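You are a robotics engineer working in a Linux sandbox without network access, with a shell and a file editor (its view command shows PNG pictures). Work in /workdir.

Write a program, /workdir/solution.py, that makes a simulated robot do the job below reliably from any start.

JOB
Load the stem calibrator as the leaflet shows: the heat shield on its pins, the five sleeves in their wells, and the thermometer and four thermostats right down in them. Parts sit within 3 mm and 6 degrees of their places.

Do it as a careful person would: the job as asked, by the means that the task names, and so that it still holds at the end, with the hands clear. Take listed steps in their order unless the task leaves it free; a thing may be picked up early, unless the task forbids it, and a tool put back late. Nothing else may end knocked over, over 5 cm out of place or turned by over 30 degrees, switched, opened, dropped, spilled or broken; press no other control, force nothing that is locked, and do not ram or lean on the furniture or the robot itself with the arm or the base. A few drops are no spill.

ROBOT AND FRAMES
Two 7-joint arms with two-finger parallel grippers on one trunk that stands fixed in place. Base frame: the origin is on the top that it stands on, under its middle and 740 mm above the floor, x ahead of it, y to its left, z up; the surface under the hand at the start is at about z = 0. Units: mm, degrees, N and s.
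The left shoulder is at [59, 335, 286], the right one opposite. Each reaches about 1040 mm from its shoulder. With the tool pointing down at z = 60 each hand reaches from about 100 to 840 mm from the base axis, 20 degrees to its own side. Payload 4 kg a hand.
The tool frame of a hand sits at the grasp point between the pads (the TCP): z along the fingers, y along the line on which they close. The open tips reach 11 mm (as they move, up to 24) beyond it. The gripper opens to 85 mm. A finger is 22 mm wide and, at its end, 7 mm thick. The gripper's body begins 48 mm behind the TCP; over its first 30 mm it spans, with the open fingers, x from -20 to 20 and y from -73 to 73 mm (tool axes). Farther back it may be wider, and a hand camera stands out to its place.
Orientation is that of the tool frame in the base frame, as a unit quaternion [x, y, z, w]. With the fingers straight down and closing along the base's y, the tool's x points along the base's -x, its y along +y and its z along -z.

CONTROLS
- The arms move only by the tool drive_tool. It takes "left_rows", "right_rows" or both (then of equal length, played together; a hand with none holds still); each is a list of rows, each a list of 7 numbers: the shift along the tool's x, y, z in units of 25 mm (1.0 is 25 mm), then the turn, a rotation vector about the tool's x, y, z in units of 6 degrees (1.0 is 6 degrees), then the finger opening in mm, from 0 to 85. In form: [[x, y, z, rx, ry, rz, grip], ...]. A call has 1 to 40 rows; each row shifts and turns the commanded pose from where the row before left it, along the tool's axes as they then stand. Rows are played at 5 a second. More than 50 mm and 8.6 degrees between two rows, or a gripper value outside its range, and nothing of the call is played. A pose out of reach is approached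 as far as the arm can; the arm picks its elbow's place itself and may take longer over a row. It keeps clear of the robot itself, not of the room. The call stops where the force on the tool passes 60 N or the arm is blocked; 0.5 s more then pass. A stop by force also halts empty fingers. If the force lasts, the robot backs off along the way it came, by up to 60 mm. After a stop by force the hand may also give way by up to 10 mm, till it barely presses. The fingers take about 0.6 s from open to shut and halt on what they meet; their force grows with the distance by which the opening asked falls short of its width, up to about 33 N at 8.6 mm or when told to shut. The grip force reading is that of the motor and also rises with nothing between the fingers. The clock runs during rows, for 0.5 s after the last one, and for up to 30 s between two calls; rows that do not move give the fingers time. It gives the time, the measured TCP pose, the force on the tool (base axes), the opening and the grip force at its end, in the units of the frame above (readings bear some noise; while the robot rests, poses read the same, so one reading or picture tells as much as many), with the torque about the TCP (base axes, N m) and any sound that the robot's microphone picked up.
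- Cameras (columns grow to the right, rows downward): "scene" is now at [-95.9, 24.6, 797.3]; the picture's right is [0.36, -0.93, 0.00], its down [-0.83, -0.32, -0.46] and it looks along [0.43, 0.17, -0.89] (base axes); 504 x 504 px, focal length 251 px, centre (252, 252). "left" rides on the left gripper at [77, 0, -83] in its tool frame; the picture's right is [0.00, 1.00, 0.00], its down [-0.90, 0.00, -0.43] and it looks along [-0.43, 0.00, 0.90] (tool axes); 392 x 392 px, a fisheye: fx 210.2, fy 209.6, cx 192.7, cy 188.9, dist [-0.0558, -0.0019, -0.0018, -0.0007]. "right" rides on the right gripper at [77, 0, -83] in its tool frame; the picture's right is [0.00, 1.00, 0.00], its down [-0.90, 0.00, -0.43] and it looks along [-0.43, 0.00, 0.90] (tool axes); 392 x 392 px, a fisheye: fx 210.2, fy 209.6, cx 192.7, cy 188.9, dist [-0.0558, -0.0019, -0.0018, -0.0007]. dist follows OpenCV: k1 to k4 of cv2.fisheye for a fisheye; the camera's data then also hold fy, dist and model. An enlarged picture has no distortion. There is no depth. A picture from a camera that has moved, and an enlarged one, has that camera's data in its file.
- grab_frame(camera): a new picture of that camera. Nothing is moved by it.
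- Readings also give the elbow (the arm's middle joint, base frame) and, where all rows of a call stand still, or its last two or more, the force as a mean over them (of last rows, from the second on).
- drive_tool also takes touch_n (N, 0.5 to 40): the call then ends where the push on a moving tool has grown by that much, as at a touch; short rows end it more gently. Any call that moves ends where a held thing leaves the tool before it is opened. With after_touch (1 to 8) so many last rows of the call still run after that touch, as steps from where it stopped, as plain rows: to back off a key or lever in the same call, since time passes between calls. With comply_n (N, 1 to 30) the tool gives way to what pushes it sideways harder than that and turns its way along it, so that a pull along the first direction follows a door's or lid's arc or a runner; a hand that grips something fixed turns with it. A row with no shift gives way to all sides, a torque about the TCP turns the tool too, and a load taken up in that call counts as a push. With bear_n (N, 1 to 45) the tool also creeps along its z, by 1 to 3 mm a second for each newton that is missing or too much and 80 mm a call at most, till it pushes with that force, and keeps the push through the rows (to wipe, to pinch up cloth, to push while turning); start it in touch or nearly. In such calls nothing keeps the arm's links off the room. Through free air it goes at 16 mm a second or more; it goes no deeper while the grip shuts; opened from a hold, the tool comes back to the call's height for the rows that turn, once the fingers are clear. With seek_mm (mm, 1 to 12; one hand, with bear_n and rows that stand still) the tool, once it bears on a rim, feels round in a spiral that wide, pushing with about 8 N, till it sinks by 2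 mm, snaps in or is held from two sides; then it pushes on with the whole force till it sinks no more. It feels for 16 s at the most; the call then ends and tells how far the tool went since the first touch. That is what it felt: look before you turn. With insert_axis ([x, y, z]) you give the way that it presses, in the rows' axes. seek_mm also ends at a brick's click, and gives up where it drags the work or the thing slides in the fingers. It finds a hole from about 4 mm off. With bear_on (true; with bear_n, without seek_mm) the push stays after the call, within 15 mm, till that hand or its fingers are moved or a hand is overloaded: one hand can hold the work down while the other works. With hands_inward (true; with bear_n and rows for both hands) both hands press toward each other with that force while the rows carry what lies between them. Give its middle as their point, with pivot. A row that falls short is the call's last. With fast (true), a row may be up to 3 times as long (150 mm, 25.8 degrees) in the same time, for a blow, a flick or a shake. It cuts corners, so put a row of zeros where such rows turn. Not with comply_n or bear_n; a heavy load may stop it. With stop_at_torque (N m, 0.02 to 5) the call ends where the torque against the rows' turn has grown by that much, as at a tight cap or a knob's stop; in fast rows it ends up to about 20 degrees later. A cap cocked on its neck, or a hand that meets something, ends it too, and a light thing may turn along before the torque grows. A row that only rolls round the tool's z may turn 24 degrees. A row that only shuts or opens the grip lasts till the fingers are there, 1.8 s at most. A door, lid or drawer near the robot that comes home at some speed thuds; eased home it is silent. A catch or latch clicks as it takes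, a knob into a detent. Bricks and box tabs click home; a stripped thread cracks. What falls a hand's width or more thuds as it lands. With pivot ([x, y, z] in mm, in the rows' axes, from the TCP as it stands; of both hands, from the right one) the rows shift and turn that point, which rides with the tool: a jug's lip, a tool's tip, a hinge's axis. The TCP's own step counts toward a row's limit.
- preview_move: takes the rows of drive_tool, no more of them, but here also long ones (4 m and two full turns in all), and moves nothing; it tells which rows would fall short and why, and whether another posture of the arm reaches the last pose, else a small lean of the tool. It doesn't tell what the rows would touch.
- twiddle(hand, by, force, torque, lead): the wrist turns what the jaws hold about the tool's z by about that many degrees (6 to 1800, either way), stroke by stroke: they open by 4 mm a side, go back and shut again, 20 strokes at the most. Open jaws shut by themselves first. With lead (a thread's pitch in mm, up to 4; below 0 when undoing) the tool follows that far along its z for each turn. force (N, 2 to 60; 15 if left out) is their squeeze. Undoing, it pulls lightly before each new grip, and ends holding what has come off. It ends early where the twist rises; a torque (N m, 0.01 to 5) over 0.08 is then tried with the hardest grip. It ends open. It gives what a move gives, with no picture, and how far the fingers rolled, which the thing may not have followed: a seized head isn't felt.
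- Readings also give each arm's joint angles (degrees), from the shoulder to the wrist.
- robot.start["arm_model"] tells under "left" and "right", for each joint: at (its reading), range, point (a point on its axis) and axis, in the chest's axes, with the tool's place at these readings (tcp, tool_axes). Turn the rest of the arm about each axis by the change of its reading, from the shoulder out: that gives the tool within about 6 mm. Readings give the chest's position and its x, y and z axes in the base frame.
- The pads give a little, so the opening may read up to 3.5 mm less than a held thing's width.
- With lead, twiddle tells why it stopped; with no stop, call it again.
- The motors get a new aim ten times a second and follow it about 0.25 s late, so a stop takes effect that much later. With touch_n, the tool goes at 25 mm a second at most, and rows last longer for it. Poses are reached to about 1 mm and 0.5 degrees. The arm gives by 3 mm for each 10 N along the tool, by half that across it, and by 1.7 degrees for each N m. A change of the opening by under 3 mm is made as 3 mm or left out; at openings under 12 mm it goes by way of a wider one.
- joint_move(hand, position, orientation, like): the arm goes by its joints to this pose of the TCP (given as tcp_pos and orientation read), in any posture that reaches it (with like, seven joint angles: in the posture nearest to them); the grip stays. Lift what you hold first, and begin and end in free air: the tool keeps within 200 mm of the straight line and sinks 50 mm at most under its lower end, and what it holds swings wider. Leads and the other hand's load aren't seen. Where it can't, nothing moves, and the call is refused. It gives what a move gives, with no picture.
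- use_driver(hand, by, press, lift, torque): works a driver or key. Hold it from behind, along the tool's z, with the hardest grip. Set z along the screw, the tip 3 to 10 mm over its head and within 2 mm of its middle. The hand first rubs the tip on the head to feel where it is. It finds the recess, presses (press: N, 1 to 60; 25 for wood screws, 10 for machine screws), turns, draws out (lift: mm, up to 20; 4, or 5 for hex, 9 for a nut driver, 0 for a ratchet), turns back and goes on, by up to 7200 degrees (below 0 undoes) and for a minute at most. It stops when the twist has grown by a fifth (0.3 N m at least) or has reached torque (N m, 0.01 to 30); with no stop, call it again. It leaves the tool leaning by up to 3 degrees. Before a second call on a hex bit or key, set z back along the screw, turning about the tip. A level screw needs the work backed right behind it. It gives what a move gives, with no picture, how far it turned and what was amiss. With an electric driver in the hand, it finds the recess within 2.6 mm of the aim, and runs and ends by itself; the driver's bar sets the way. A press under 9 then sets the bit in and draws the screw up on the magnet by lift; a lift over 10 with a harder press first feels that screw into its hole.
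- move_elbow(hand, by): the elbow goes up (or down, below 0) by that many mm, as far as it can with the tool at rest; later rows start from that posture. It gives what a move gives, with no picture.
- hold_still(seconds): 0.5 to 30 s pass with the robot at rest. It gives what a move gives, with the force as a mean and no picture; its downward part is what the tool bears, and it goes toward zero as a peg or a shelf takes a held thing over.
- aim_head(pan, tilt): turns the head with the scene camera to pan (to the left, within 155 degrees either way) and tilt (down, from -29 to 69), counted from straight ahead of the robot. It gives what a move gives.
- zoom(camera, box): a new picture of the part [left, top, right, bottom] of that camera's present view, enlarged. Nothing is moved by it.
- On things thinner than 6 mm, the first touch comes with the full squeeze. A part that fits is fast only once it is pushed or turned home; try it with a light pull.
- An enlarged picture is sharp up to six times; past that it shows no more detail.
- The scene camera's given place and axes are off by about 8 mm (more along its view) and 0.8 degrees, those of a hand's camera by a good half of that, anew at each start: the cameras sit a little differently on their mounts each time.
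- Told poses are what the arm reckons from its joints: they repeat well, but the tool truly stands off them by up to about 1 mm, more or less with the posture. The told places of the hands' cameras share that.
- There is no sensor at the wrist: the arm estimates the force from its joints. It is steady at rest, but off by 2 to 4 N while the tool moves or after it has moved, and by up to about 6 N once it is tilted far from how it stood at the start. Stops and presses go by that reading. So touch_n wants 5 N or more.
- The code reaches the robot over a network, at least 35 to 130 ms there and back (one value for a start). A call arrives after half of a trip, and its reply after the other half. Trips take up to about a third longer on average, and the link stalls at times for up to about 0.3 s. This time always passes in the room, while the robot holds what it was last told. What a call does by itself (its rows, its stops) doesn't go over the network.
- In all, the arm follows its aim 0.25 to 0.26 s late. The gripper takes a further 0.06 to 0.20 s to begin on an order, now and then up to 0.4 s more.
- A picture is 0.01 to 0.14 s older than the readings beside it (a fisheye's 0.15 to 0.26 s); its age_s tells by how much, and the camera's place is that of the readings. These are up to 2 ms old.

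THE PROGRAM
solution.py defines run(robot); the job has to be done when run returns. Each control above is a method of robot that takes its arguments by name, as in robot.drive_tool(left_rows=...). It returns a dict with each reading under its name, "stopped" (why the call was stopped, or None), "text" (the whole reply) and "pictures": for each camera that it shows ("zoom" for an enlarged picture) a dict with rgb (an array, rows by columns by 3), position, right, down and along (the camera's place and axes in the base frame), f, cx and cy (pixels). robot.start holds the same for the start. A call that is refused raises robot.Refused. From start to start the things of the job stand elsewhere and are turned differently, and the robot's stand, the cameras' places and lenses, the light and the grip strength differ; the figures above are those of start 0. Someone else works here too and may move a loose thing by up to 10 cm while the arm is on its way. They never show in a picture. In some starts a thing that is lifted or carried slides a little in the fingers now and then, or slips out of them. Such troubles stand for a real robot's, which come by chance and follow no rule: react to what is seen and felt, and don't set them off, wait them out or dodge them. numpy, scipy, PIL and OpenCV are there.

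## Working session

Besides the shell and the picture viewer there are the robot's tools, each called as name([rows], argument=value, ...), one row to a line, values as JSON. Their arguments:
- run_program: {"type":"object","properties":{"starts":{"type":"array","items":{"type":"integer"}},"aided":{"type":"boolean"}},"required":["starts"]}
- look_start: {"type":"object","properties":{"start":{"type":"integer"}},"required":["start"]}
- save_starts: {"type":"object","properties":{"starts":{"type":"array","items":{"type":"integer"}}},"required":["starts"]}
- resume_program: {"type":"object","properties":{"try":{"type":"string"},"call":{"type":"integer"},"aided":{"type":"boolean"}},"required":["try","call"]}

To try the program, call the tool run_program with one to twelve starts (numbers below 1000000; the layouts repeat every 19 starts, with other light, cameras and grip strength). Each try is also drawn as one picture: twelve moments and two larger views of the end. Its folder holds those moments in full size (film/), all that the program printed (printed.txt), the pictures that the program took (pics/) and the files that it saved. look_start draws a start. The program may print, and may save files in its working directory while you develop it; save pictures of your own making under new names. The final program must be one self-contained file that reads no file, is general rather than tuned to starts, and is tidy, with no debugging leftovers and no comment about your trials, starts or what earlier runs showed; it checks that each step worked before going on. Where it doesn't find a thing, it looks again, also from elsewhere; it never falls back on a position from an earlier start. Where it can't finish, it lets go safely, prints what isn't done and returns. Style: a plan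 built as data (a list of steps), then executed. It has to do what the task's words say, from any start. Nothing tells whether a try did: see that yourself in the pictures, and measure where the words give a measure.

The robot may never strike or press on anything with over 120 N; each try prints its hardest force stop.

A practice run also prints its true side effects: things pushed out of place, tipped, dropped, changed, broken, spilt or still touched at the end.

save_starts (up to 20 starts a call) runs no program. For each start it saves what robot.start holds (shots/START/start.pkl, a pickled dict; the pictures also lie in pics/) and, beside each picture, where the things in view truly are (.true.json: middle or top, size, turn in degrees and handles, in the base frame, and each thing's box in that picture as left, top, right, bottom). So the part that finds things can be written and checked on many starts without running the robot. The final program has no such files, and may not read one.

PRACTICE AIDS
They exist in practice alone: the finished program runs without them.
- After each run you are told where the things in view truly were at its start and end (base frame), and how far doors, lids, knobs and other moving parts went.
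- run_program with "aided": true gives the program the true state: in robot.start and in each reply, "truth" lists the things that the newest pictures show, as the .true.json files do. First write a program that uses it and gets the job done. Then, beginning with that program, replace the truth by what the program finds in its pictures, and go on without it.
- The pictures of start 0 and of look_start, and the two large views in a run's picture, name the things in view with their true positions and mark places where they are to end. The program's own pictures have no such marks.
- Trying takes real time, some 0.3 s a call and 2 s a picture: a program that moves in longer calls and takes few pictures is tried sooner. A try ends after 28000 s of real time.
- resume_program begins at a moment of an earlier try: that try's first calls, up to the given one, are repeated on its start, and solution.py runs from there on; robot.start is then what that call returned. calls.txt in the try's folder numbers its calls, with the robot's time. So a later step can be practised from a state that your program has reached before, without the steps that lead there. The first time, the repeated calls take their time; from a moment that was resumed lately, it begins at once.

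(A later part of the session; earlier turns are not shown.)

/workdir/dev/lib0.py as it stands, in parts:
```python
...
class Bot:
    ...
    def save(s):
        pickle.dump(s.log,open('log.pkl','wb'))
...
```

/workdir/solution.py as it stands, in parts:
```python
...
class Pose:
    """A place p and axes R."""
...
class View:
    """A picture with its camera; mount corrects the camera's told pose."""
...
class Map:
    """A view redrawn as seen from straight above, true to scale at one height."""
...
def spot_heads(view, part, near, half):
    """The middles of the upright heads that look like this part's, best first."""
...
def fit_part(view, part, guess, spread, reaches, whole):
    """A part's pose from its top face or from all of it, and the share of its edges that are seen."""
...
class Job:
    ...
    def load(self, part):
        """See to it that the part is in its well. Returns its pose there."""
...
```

```bash
cd /workdir && md5sum solution.py solution_final_candidate.py && sed -n 100,116p runs/036_start325/calls.txt | tr '\n' ';'; echo; echo; sed -n 176,235p runs/036_start325/calls.txt | tr '\n' ';'; echo; cat runs/036_start325/printed.txt
```

```text
8c90005d379c0b24785f0c2f646a7174  solution.py
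8c90005d379c0b24785f0c2f646a7174  solution_final_candidate.py
100 151.5 s preview_move;101 153.4 s drive_tool;102 153.5 s grab_frame;103 153.6 s zoom;104 155.0 s drive_tool;105 156.8 s drive_tool;106 158.7 s drive_tool;107 161.9 s drive_tool;108 164.7 s drive_tool;109 164.8 s grab_frame;110 164.8 s zoom;111 166.6 s drive_tool;112 167.8 s drive_tool;113 173.9 s drive_tool;114 175.8 s drive_tool;115 175.9 s preview_move;116 177.7 s drive_tool;

176 267.1 s drive_tool;177 269.1 s drive_tool;178 269.1 s preview_move;179 270.9 s drive_tool;180 271.0 s grab_frame;181 271.1 s zoom;182 271.2 s preview_move;183 273.5 s drive_tool;184 273.6 s grab_frame;185 273.7 s zoom;186 275.1 s drive_tool;187 276.9 s drive_tool;188 278.6 s drive_tool;189 281.6 s drive_tool;190 286.2 s drive_tool;191 286.2 s grab_frame;192 286.3 s zoom;193 287.9 s drive_tool;194 289.1 s drive_tool;195 296.0 s drive_tool;196 298.0 s drive_tool;197 298.0 s preview_move;198 299.8 s drive_tool;199 299.9 s grab_frame;200 299.9 s zoom;201 300.1 s preview_move;202 303.4 s drive_tool;203 303.5 s grab_frame;204 303.6 s zoom;205 305.0 s drive_tool;206 306.1 s drive_tool;207 307.3 s drive_tool;208 309.1 s drive_tool;209 311.1 s drive_tool;210 314.0 s drive_tool;211 318.0 s drive_tool;212 318.1 s grab_frame;213 318.1 s zoom;214 319.7 s drive_tool;215 326.6 s drive_tool;216 328.4 s drive_tool;217 328.4 s preview_move;218 330.2 s drive_tool;219 330.3 s grab_frame;220 330.4 s zoom;221 330.5 s preview_move;222 334.0 s drive_tool;223 334.1 s grab_frame;224 334.2 s zoom;225 335.6 s drive_tool;226 337.4 s drive_tool;227 339.1 s drive_tool;228 342.1 s drive_tool;229 346.3 s drive_tool;230 346.3 s grab_frame;231 346.4 s zoom;232 348.0 s drive_tool;233 354.9 s drive_tool;234 356.8 s drive_tool;235 356.9 s preview_move;
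The calibrator is loaded.
```

run_program(starts=[400,401,402,403,404,405,406,407,408,409,410,411])

```text
start 400: the program ran to its end; ended at 503 s after 333 calls; force stops 0; side effects: none; picture: runs/039_start400/film.png
truly, at the start (base frame, mm): heat shield middle [158.0, 147.0, 14.0], turned -133.0 degrees; green well sleeve middle [426.0, 244.0, 41.0], turned -135.0 degrees; white well sleeve middle [506.0, 323.0, 41.0], turned -135.0 degrees; red well sleeve middle [466.0, 284.0, 41.0], turned -135.0 degrees; black well sleeve middle [452.0, 337.0, 41.0], turned -135.0 degrees; purple well sleeve middle [412.0, 298.0, 41.0], turned -135.0 degrees; reference thermometer middle [30.0, -152.0, 53.0], turned -135.0 degrees; orange stem thermostat middle [70.0, -112.0, 57.0], turned -135.0 degrees; yellow stem thermostat middle [16.0, -98.0, 57.0], turned -135.0 degrees; blue stem thermostat middle [56.0, -59.0, 57.0], turned -135.0 degrees; green stem thermostat middle [110.0, -73.0, 57.0], turned -135.0 degrees; calibrator leaflet middle [423.0, -88.0, 133.0], turned -118.0 degrees
truly, at the end (base frame, mm): heat shield middle [262.0, 92.0, 76.0], turned -135.0 degrees; green well sleeve middle [301.0, 132.0, 57.0], turned -135.0 degrees; white well sleeve middle [341.0, 172.0, 57.0], turned -147.0 degrees; red well sleeve middle [223.0, 52.0, 57.0], turned -143.0 degrees; black well sleeve middle [262.0, 91.0, 57.0], turned -136.0 degrees; purple well sleeve middle [183.0, 13.0, 57.0], turned -129.0 degrees; reference thermometer middle [262.0, 91.0, 70.0], turned -134.0 degrees; orange stem thermostat middle [341.0, 172.0, 74.0], turned -136.0 degrees; yellow stem thermostat middle [223.0, 52.0, 74.0], turned -135.0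 degrees; blue stem thermostat middle [301.0, 132.0, 74.0], turned -135.0 degrees; green stem thermostat middle [183.0, 13.0, 74.0], turned -136.0 degrees; calibrator leaflet middle [423.0, -88.0, 133.0], turned -118.0 degrees
will look again: the left arm was stopped: stopped in row 6 (left hand): the held thing left the tool; the commanded pose is now the measured one
will look again: the left arm was stopped: stopped in row 5 (left hand): the held thing left the tool; the commanded pose is now the measured one
The calibrator is loaded.

start 401: the program ran to its end; ended at 436 s after 313 calls; force stops 0; side effects: none; picture: runs/039_start401/film.png
truly, at the start (base frame, mm): heat shield middle [186.0, 218.0, 11.0], turned -147.0 degrees; green well sleeve middle [426.0, 244.0, 41.0], turned -135.0 degrees; white well sleeve middle [506.0, 323.0, 41.0], turned -135.0 degrees; red well sleeve middle [466.0, 284.0, 41.0], turned -135.0 degrees; black well sleeve middle [452.0, 337.0, 41.0], turned -135.0 degrees; purple well sleeve middle [412.0, 298.0, 41.0], turned -135.0 degrees; reference thermometer middle [30.0, -152.0, 53.0], turned -135.0 degrees; orange stem thermostat middle [70.0, -112.0, 57.0], turned -135.0 degrees; yellow stem thermostat middle [16.0, -98.0, 57.0], turned -135.0 degrees; blue stem thermostat middle [56.0, -59.0, 57.0], turned -135.0 degrees; green stem thermostat middle [110.0, -73.0, 57.0], turned -135.0 degrees; calibrator leaflet middle [519.0, 5.0, 133.0], turned -127.0 degrees
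truly, at the end (base frame, mm): heat shield middle [262.0, 92.0, 76.0], turned -135.0 degrees; green well sleeve middle [301.0, 131.0, 57.0], turned -130.0 degrees; white well sleeve middle [341.0, 172.0, 57.0], turned -136.0 degrees; red well sleeve middle [222.0, 53.0, 57.0], turned -142.0 degrees; black well sleeve middle [262.0, 92.0, 57.0], turned -134.0 degrees; purple well sleeve middle [183.0, 13.0, 57.0], turned -135.0 degrees; reference thermometer middle [262.0, 91.0, 70.0], turned -133.0 degrees; orange stem thermostat middle [341.0, 172.0, 74.0], turned -135.0 degrees; yellow stem thermostat middle [222.0, 53.0, 74.0], turned -136.0 degrees; blue stem thermostat middle [301.0, 131.0, 74.0], turned -135.0 degrees; green stem thermostat middle [183.0, 13.0, 74.0], turned -136.0 degrees
The calibrator is loaded.

start 402: the program ran to its end; ended at 501 s after 338 calls; force stops 0; side effects: none; picture: runs/039_start402/film.png
truly, at the start (base frame, mm): heat shield middle [140.0, 165.0, 11.0], turned -117.0 degrees; green well sleeve middle [426.0, 244.0, 41.0], turned -135.0 degrees; white well sleeve middle [506.0, 323.0, 41.0], turned -135.0 degrees; red well sleeve middle [466.0, 284.0, 41.0], turned -135.0 degrees; black well sleeve middle [452.0, 337.0, 41.0], turned -135.0 degrees; purple well sleeve middle [412.0, 298.0, 41.0], turned -135.0 degrees; reference thermometer middle [30.0, -152.0, 53.0], turned -135.0 degrees; orange stem thermostat middle [70.0, -112.0, 57.0], turned -135.0 degrees; yellow stem thermostat middle [16.0, -98.0, 57.0], turned -135.0 degrees; blue stem thermostat middle [56.0, -59.0, 57.0], turned -135.0 degrees; green stem thermostat middle [110.0, -73.0, 57.0], turned -135.0 degrees;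 calibrator leaflet middle [487.0, -25.0, 133.0], turned -154.0 degrees
truly, at the end (base frame, mm): heat shield middle [261.0, 92.0, 76.0], turned -135.0 degrees; green well sleeve middle [301.0, 132.0, 57.0], turned -135.0 degrees; white well sleeve middle [341.0, 172.0, 57.0], turned -132.0 degrees; red well sleeve middle [222.0, 52.0, 57.0], turned -135.0 degrees; black well sleeve middle [261.0, 92.0, 57.0], turned -136.0 degrees; purple well sleeve middle [183.0, 13.0, 57.0], turned -135.0 degrees; reference thermometer middle [261.0, 91.0, 70.0], turned -133.0 degrees; orange stem thermostat middle [341.0, 172.0, 74.0], turned -135.0 degrees; yellow stem thermostat middle [223.0, 52.0, 74.0], turned -136.0 degrees; blue stem thermostat middle [301.0, 132.0, 74.0], turned -136.0 degrees; green stem thermostat middle [183.0, 13.0, 74.0], turned -135.0 degrees
will look again: the shield is not where it was
The calibrator is loaded.

start 403: the program ran to its end; ended at 448 s after 318 calls; force stops 0; side effects: none; picture: runs/039_start403/film.png
truly, at the start (base frame, mm): heat shield middle [137.0, 167.0, 10.0], turned -137.0 degrees; green well sleeve middle [426.0, 244.0, 41.0], turned -135.0 degrees; white well sleeve middle [506.0, 323.0, 41.0], turned -135.0 degrees; red well sleeve middle [466.0, 284.0, 41.0], turned -135.0 degrees; black well sleeve middle [452.0, 337.0, 41.0], turned -135.0 degrees; purple well sleeve middle [412.0, 298.0, 41.0], turned -135.0 degrees; reference thermometer middle [30.0, -152.0, 53.0], turned -135.0 degrees; orange stem thermostat middle [70.0, -112.0, 57.0], turned -135.0 degrees; yellow stem thermostat middle [16.0, -98.0, 57.0], turned -135.0 degrees; blue stem thermostat middle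 [56.0, -59.0, 57.0], turned -135.0 degrees; green stem thermostat middle [110.0, -73.0, 57.0], turned -135.0 degrees; calibrator leaflet middle [438.0, -132.0, 133.0], turned -150.0 degrees
truly, at the end (base frame, mm): heat shield middle [262.0, 93.0, 76.0], turned -135.0 degrees; green well sleeve middle [301.0, 131.0, 57.0], turned -128.0 degrees; white well sleeve middle [341.0, 172.0, 57.0], turned -135.0 degrees; red well sleeve middle [222.0, 53.0, 57.0], turned -135.0 degrees; black well sleeve middle [262.0, 92.0, 57.0], turned -132.0 degrees; purple well sleeve middle [183.0, 13.0, 57.0], turned -135.0 degrees; reference thermometer middle [261.0, 92.0, 70.0], turned -132.0 degrees; orange stem thermostat middle [341.0, 172.0, 74.0], turned -135.0 degrees; yellow stem thermostat middle [222.0, 53.0, 74.0], turned -135.0 degrees; blue stem thermostat middle [301.0, 132.0, 74.0], turned -135.0 degrees; green stem thermostat middle [182.0, 13.0, 74.0], turned -135.0 degrees; calibrator leaflet middle [438.0, -132.0, 133.0], turned -150.0 degrees
The calibrator is loaded.

start 404: the program ran to its end; ended at 468 s after 320 calls; force stops 0; side effects: none; picture: runs/039_start404/film.png
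truly, at the start (base frame, mm): heat shield middle [193.0, 160.0, 14.0], turned -138.0 degrees; green well sleeve middle [426.0, 244.0, 41.0], turned -135.0 degrees; white well sleeve middle [506.0, 323.0, 41.0], turned -135.0 degrees; red well sleeve middle [466.0, 284.0, 41.0], turned -135.0 degrees; black well sleeve middle [452.0, 337.0, 41.0], turned -135.0 degrees; purple well sleeve middle [412.0, 298.0, 41.0], turned -135.0 degrees; reference thermometer middle [30.0, -152.0, 53.0], turned -135.0 degrees; orange stem thermostat middle [70.0, -112.0, 57.0], turned -135.0 degrees; yellow stem thermostat middle [16.0, -98.0, 57.0], turned -135.0 degrees; blue stem thermostat middle [56.0, -59.0, 57.0], turned -135.0 degrees; green stem thermostat middle [110.0, -73.0, 57.0], turned -135.0 degrees; calibrator leaflet middle [469.0, -78.0, 133.0], turned -148.0 degrees
truly, at the end (base frame, mm): heat shield middle [262.0, 92.0, 76.0], turned -135.0 degrees; green well sleeve middle [301.0, 132.0, 57.0], turned -135.0 degrees; white well sleeve middle [341.0, 171.0, 57.0], turned -134.0 degrees; red well sleeve middle [222.0, 53.0, 57.0], turned -134.0 degrees; black well sleeve middle [262.0, 92.0, 57.0], turned -134.0 degrees; purple well sleeve middle [182.0, 13.0, 57.0], turned -135.0 degrees; reference thermometer middle [262.0, 93.0, 70.0], turned -133.0 degrees; orange stem thermostat middle [342.0, 171.0, 74.0], turned -136.0 degrees; yellow stem thermostat middle [223.0, 53.0, 74.0], turned -136.0 degrees; blue stem thermostat middle [301.0, 131.0, 74.0], turned -136.0 degrees; green stem thermostat middle [183.0, 13.0, 74.0], turned -136.0 degrees; calibrator leaflet middle [469.0, -78.0, 133.0], turned -148.0 degrees
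The calibrator is loaded.

start 405: the program ran to its end; ended at 463 s after 301 calls; force stops 0; side effects: none; picture: runs/039_start405/film.png
truly, at the start (base frame, mm): heat shield middle [139.0, 154.0, 12.0], turned -135.0 degrees; green well sleeve middle [426.0, 244.0, 41.0], turned -135.0 degrees; white well sleeve middle [506.0, 323.0, 41.0], turned -135.0 degrees; red well sleeve middle [466.0, 284.0, 41.0], turned -135.0 degrees; black well sleeve middle [452.0, 337.0, 41.0], turned -135.0 degrees; purple well sleeve middle [412.0, 298.0, 41.0], turned -135.0 degrees; reference thermometer middle [30.0, -152.0, 53.0], turned -135.0 degrees; orange stem thermostat middle [70.0, -112.0, 57.0], turned -135.0 degrees; yellow stem thermostat middle [16.0, -98.0, 57.0], turned -135.0 degrees; blue stem thermostat middle [56.0, -59.0, 57.0], turned -135.0 degrees; green stem thermostat middle [110.0, -73.0, 57.0], turned -135.0 degrees; calibrator leaflet middle [491.0, -41.0, 133.0], turned -153.0 degrees
truly, at the end (base frame, mm): heat shield middle [262.0, 92.0, 76.0], turned -135.0 degrees; green well sleeve middle [302.0, 132.0, 57.0], turned -134.0 degrees; white well sleeve middle [341.0, 171.0, 57.0], turned -131.0 degrees; red well sleeve middle [222.0, 53.0, 57.0], turned -135.0 degrees; black well sleeve middle [262.0, 93.0, 57.0], turned -131.0 degrees; purple well sleeve middle [183.0, 13.0, 57.0], turned -134.0 degrees; reference thermometer middle [262.0, 93.0, 70.0], turned -134.0 degrees; orange stem thermostat middle [341.0, 172.0, 74.0], turned -135.0 degrees; yellow stem thermostat middle [222.0, 52.0, 74.0], turned -135.0 degrees; blue stem thermostat middle [302.0, 132.0, 74.0], turned -135.0 degrees; green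 stem thermostat middle [183.0, 12.0, 74.0], turned -134.0 degrees
The calibrator is loaded.

start 406: the program ran to its end; ended at 455 s after 307 calls; force stops 0; side effects: none; picture: runs/039_start406/film.png
truly, at the start (base frame, mm): heat shield middle [132.0, 165.0, 10.0], turned -138.0 degrees; green well sleeve middle [426.0, 244.0, 41.0], turned -135.0 degrees; white well sleeve middle [506.0, 323.0, 41.0], turned -135.0 degrees; red well sleeve middle [466.0, 284.0, 41.0], turned -135.0 degrees; black well sleeve middle [452.0, 337.0, 41.0], turned -135.0 degrees; purple well sleeve middle [412.0, 298.0, 41.0], turned -135.0 degrees; reference thermometer middle [30.0, -152.0, 53.0], turned -135.0 degrees; orange stem thermostat middle [70.0, -112.0, 57.0], turned -135.0 degrees; yellow stem thermostat middle [16.0, -98.0, 57.0], turned -135.0 degrees; blue stem thermostat middle [56.0, -59.0, 57.0], turned -135.0 degrees; green stem thermostat middle [110.0, -73.0, 57.0], turned -135.0 degrees; calibrator leaflet middle [482.0, -28.0, 133.0], turned -141.0 degrees
truly, at the end (base frame, mm): heat shield middle [262.0, 92.0, 76.0], turned -135.0 degrees; green well sleeve middle [301.0, 131.0, 57.0], turned -134.0 degrees; white well sleeve middle [341.0, 171.0, 57.0], turned -133.0 degrees; red well sleeve middle [223.0, 52.0, 57.0], turned -134.0 degrees; black well sleeve middle [261.0, 92.0, 57.0], turned -125.0 degrees; purple well sleeve middle [183.0, 13.0, 57.0], turned -135.0 degrees; reference thermometer middle [261.0, 92.0, 70.0], turned -137.0 degrees; orange stem thermostat middle [342.0, 171.0, 74.0], turned -135.0 degrees; yellow stem thermostat middle [223.0, 52.0, 74.0], turned -135.0 degrees; blue stem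 thermostat middle [301.0, 131.0, 74.0], turned -135.0 degrees; green stem thermostat middle [183.0, 13.0, 74.0], turned -136.0 degrees
The calibrator is loaded.

start 407: the program ran to its end; ended at 467 s after 314 calls; force stops 0; side effects: none; picture: runs/039_start407/film.png
truly, at the start (base frame, mm): heat shield middle [145.0, 159.0, 12.0], turned -135.0 degrees; green well sleeve middle [426.0, 244.0, 41.0], turned -135.0 degrees; white well sleeve middle [506.0, 323.0, 41.0], turned -135.0 degrees; red well sleeve middle [466.0, 284.0, 41.0], turned -135.0 degrees; black well sleeve middle [452.0, 337.0, 41.0], turned -135.0 degrees; purple well sleeve middle [412.0, 298.0, 41.0], turned -135.0 degrees; reference thermometer middle [30.0, -152.0, 53.0], turned -135.0 degrees; orange stem thermostat middle [70.0, -112.0, 57.0], turned -135.0 degrees; yellow stem thermostat middle [16.0, -98.0, 57.0], turned -135.0 degrees; blue stem thermostat middle [56.0, -59.0, 57.0], turned -135.0 degrees; green stem thermostat middle [110.0, -73.0, 57.0], turned -135.0 degrees; calibrator leaflet middle [474.0, 39.0, 133.0], turned -126.0 degrees
truly, at the end (base frame, mm): heat shield middle [262.0, 92.0, 76.0], turned -135.0 degrees; green well sleeve middle [301.0, 132.0, 57.0], turned -136.0 degrees; white well sleeve middle [341.0, 171.0, 57.0], turned -133.0 degrees; red well sleeve middle [223.0, 52.0, 57.0], turned -132.0 degrees; black well sleeve middle [262.0, 92.0, 57.0], turned -132.0 degrees; purple well sleeve middle [183.0, 13.0, 57.0], turned -135.0 degrees; reference thermometer middle [262.0, 93.0, 70.0], turned -133.0 degrees; orange stem thermostat middle [341.0, 172.0, 74.0], turned -136.0 degrees; yellow stem thermostat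 middle [223.0, 52.0, 74.0], turned -136.0 degrees; blue stem thermostat middle [301.0, 132.0, 74.0], turned -136.0 degrees; green stem thermostat middle [183.0, 13.0, 74.0], turned -136.0 degrees
The calibrator is loaded.

start 408: the program ran to its end; ended at 424 s after 303 calls; force stops 0; side effects: none; picture: runs/039_start408/film.png
truly, at the start (base frame, mm): heat shield middle [210.0, 201.0, 14.0], turned -137.0 degrees; green well sleeve middle [426.0, 244.0, 41.0], turned -135.0 degrees; white well sleeve middle [506.0, 323.0, 41.0], turned -135.0 degrees; red well sleeve middle [466.0, 284.0, 41.0], turned -135.0 degrees; black well sleeve middle [452.0, 337.0, 41.0], turned -135.0 degrees; purple well sleeve middle [412.0, 298.0, 41.0], turned -135.0 degrees; reference thermometer middle [30.0, -152.0, 53.0], turned -135.0 degrees; orange stem thermostat middle [70.0, -112.0, 57.0], turned -135.0 degrees; yellow stem thermostat middle [16.0, -98.0, 57.0], turned -135.0 degrees; blue stem thermostat middle [56.0, -59.0, 57.0], turned -135.0 degrees; green stem thermostat middle [110.0, -73.0, 57.0], turned -135.0 degrees; calibrator leaflet middle [496.0, 22.0, 133.0], turned -147.0 degrees
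truly, at the end (base frame, mm): heat shield middle [262.0, 92.0, 76.0], turned -135.0 degrees; green well sleeve middle [301.0, 132.0, 57.0], turned -135.0 degrees; white well sleeve middle [341.0, 172.0, 57.0], turned -134.0 degrees; red well sleeve middle [222.0, 52.0, 57.0], turned -135.0 degrees; black well sleeve middle [262.0, 92.0, 57.0], turned -134.0 degrees; purple well sleeve middle [183.0, 13.0, 57.0], turned -136.0 degrees; reference thermometer middle [262.0, 92.0, 70.0], turned -136.0 degrees; orange stem thermostat middle [341.0, 172.0, 74.0], turned -136.0 degrees; yellow stem thermostat middle [222.0, 52.0, 74.0], turned -136.0 degrees; blue stem thermostat middle [301.0, 132.0, 74.0], turned -135.0 degrees; green stem thermostat middle [183.0, 13.0, 74.0], turned -135.0 degrees
The calibrator is loaded.

start 409: the program ran to its end; ended at 458 s after 310 calls; force stops 0; side effects: none; picture: runs/039_start409/film.png
truly, at the start (base frame, mm): heat shield middle [173.0, 174.0, 14.0], turned -138.0 degrees; green well sleeve middle [462.0, 279.0, 41.0], turned -135.0 degrees; white well sleeve middle [541.0, 359.0, 41.0], turned -135.0 degrees; red well sleeve middle [501.0, 319.0, 41.0], turned -135.0 degrees; black well sleeve middle [487.0, 373.0, 41.0], turned -135.0 degrees; purple well sleeve middle [448.0, 333.0, 41.0], turned -135.0 degrees; reference thermometer middle [66.0, -117.0, 53.0], turned -135.0 degrees; orange stem thermostat middle [105.0, -77.0, 57.0], turned -135.0 degrees; yellow stem thermostat middle [52.0, -63.0, 57.0], turned -135.0 degrees; blue stem thermostat middle [91.0, -23.0, 57.0], turned -135.0 degrees; green stem thermostat middle [145.0, -37.0, 57.0], turned -135.0 degrees;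 calibrator leaflet middle [527.0, -58.0, 133.0], turned -146.0 degrees
truly, at the end (base frame, mm): heat shield middle [297.0, 127.0, 76.0], turned -135.0 degrees; green well sleeve middle [337.0, 167.0, 57.0], turned -135.0 degrees; white well sleeve middle [377.0, 207.0, 57.0], turned -136.0 degrees; red well sleeve middle [257.0, 88.0, 57.0], turned -135.0 degrees; black well sleeve middle [297.0, 127.0, 57.0], turned -134.0 degrees; purple well sleeve middle [218.0, 48.0, 57.0], turned -135.0 degrees; reference thermometer middle [298.0, 127.0, 70.0], turned -133.0 degrees; orange stem thermostat middle [377.0, 206.0, 74.0], turned -135.0 degrees; yellow stem thermostat middle [257.0, 88.0, 74.0], turned -135.0 degrees; blue stem thermostat middle [336.0, 167.0, 74.0], turned -135.0 degrees; green stem thermostat middle [218.0, 48.0, 74.0], turned -135.0 degrees
The calibrator is loaded.

start 410: the program ran to its end; ended at 443 s after 305 calls; force stops 0; side effects: none; picture: runs/039_start410/film.png
truly, at the start (base frame, mm): heat shield middle [199.0, 219.0, 12.0], turned -144.0 degrees; green well sleeve middle [426.0, 244.0, 41.0], turned -135.0 degrees; white well sleeve middle [506.0, 323.0, 41.0], turned -135.0 degrees; red well sleeve middle [466.0, 284.0, 41.0], turned -135.0 degrees; black well sleeve middle [452.0, 337.0, 41.0], turned -135.0 degrees; purple well sleeve middle [412.0, 298.0, 41.0], turned -135.0 degrees; reference thermometer middle [30.0, -152.0, 53.0], turned -135.0 degrees; orange stem thermostat middle [70.0, -112.0, 57.0], turned -135.0 degrees; yellow stem thermostat middle [16.0, -98.0, 57.0], turned -135.0 degrees; blue stem thermostat middle [56.0, -59.0, 57.0], turned -135.0 degrees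; green stem thermostat middle [110.0, -73.0, 57.0], turned -135.0 degrees; calibrator leaflet middle [465.0, 16.0, 133.0], turned -134.0 degrees
truly, at the end (base frame, mm): heat shield middle [262.0, 92.0, 76.0], turned -135.0 degrees; green well sleeve middle [301.0, 132.0, 57.0], turned -134.0 degrees; white well sleeve middle [341.0, 171.0, 57.0], turned -129.0 degrees; red well sleeve middle [222.0, 53.0, 57.0], turned -134.0 degrees; black well sleeve middle [261.0, 92.0, 57.0], turned -135.0 degrees; purple well sleeve middle [183.0, 13.0, 57.0], turned -136.0 degrees; reference thermometer middle [262.0, 92.0, 70.0], turned -137.0 degrees; orange stem thermostat middle [342.0, 171.0, 74.0], turned -135.0 degrees; yellow stem thermostat middle [222.0, 53.0, 74.0], turned -136.0 degrees; blue stem thermostat middle [301.0, 132.0, 74.0], turned -136.0 degrees; green stem thermostat middle [183.0, 13.0, 74.0], turned -135.0 degrees
The calibrator is loaded.

start 411: the program ran to its end; ended at 444 s after 314 calls; force stops 0; side effects: none; picture: runs/039_start411/film.png
truly, at the start (base frame, mm): heat shield middle [204.0, 213.0, 12.0], turned -150.0 degrees; green well sleeve middle [426.0, 244.0, 41.0], turned -135.0 degrees; white well sleeve middle [506.0, 323.0, 41.0], turned -135.0 degrees; red well sleeve middle [466.0, 284.0, 41.0], turned -135.0 degrees; black well sleeve middle [452.0, 337.0, 41.0], turned -135.0 degrees; purple well sleeve middle [412.0, 298.0, 41.0], turned -135.0 degrees; reference thermometer middle [30.0, -152.0, 53.0], turned -135.0 degrees; orange stem thermostat middle [70.0, -112.0, 57.0], turned -135.0 degrees; yellow stem thermostat middle [16.0, -98.0, 57.0], turned -135.0 degrees;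 blue stem thermostat middle [56.0, -59.0, 57.0], turned -135.0 degrees; green stem thermostat middle [110.0, -73.0, 57.0], turned -135.0 degrees; calibrator leaflet middle [459.0, -78.0, 133.0], turned -130.0 degrees
truly, at the end (base frame, mm): heat shield middle [262.0, 92.0, 76.0], turned -135.0 degrees; green well sleeve middle [301.0, 131.0, 57.0], turned -134.0 degrees; white well sleeve middle [341.0, 172.0, 57.0], turned -136.0 degrees; red well sleeve middle [222.0, 53.0, 57.0], turned -138.0 degrees; black well sleeve middle [262.0, 92.0, 57.0], turned -135.0 degrees; purple well sleeve middle [183.0, 13.0, 57.0], turned -135.0 degrees; reference thermometer middle [262.0, 93.0, 70.0], turned -136.0 degrees; orange stem thermostat middle [341.0, 172.0, 74.0], turned -136.0 degrees; yellow stem thermostat middle [222.0, 53.0, 74.0], turned -135.0 degrees; blue stem thermostat middle [301.0, 131.0, 74.0], turned -136.0 degrees; green stem thermostat middle [183.0, 12.0, 74.0], turned -136.0 degrees; calibrator leaflet middle [459.0, -78.0, 133.0], turned -130.0 degrees
The calibrator is loaded.
```

```bash
cd /workdir && python3 - <<'E'
import json,glob,numpy as np,cv2
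from PIL import Image
import solution as S
def view(f):
    j=json.load(open(f.replace('.png','.json'))); j['rgb']=np.array(Image.open(f).convert('RGB'))
    return S.View(j,np.zeros(6))
racks={'white sleeve':(506,323),'green sleeve':(426,244),'black sleeve':(452,337),'red sleeve':(466,284),'purple sleeve':(412,298)}
wells={'white sleeve':(341,172),'green sleeve':(301,132),'black sleeve':(262,92),'red sleeve':(222,53),'purple sleeve':(183,13)}
rows=[]
for run in ['036_start325','039_start400','039_start406','036_start326']:
    fs=sorted(glob.glob(f'runs/{run}/pics/*_zoom.png'))
    vs=[view(f) for f in fs]
    row=[]
    for part in S.SLEEVES:
        for xy,z in ((racks[part.name],part.racked),(wells[part.name],part.seated)):
            p=np.array([*xy,z],float); tile=np.zeros((141,141),np.uint8)
            for v in vs:
                rel=v.pose.p-p
                if abs(rel[2]-138)<8 and abs(np.hypot(*rel[:2])-77)<9 and abs(rel[0]-rel[1])<14:
                    hs=S.spot_heads(v,part,p,20)
                    if not hs: continue
                    pose,q=S.fit_part(v,part,S.Pose(hs[0],np.eye(3)),[2,2,.1,.1,.1],(1.5,.8),whole=False)
                    m=S.Map(v,pose.p,14,0.2); g=np.log(m.rgb.sum(-1)+10)
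                    r=np.linalg.norm(m.points-pose.p,axis=-1); w=((r>part.rings[1]+.8)&(r<12)).astype(np.float32)
                    b=lambda s: cv2.GaussianBlur(g*w,(0,0),s)/(cv2.GaussianBlur(w,(0,0),s)+1e-6)
                    tile=np.clip(128+(b(2)-b(14))*w*6000,0,255).astype(np.uint8); break
            row.append(tile[:141,:141])
    rows.append(np.hstack(row))
Image.fromarray(np.vstack(rows)).save('tmp/texture.png')
E
for f in runs/035_start*/printed.txt runs/036_start*/printed.txt runs/039_start*/printed.txt; do echo "$(basename $(dirname $f)) slips=$(grep -c -E 'left the tool|slipped out' $f) moved=$(grep -c 'not where it was' $f) other=$(grep -v -c -E 'left the tool|slipped out|not where it was|is loaded' $f) loaded=$(grep -c 'is loaded' $f)"; done | awk '{print} {split($2,a,"="); s+=a[2]; t+=(a[2]>0); split($3,b,"="); m+=b[2]} END {print "slips",s,"in",t,"tries; shield moved",m}' | grep -v "slips=0 moved=0 other=0 loaded=1"
```

```text
035_start305 slips=1 moved=0 other=0 loaded=1
035_start307 slips=1 moved=0 other=0 loaded=1
035_start310 slips=0 moved=1 other=0 loaded=1
036_start316 slips=2 moved=0 other=0 loaded=1
036_start318 slips=1 moved=0 other=0 loaded=1
036_start320 slips=2 moved=0 other=0 loaded=1
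036_start322 slips=1 moved=0 other=0 loaded=1
036_start326 slips=2 moved=0 other=0 loaded=1
036_start327 slips=1 moved=0 other=0 loaded=1
039_start400 slips=2 moved=0 other=0 loaded=1
039_start402 slips=0 moved=1 other=0 loaded=1
slips 13 in 9 tries; shield moved 2
```

View /workdir/tmp/texture.png

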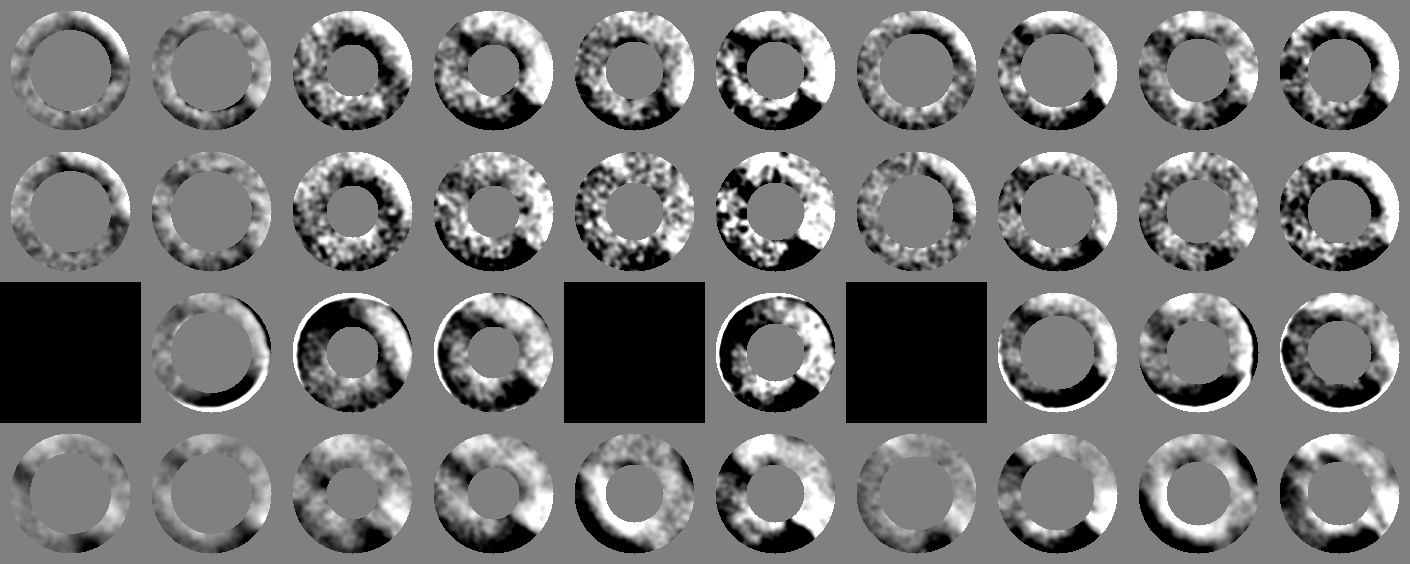

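View /workdir/runs/039_start400/film.png

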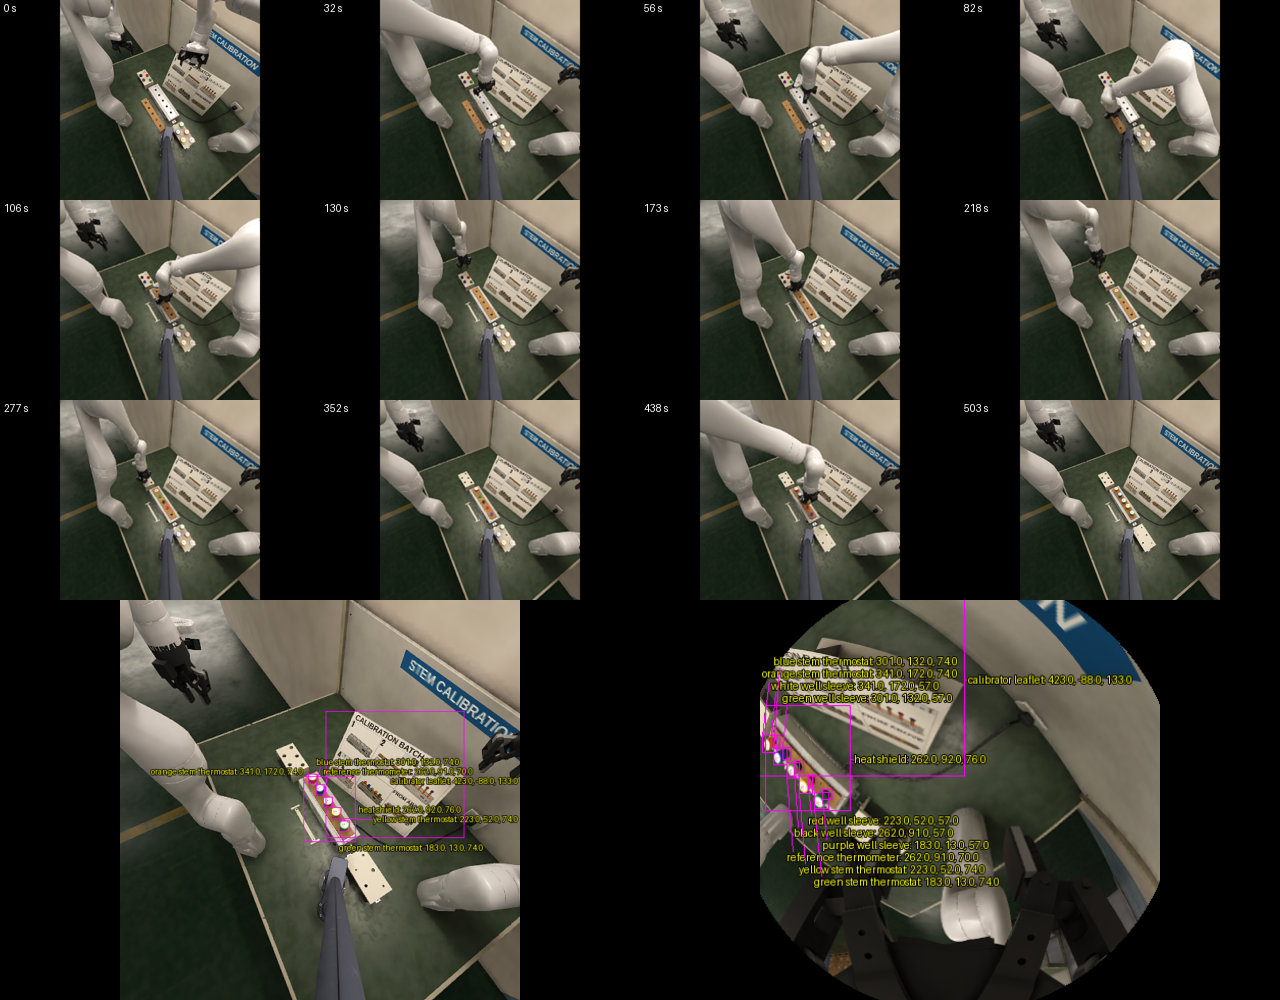

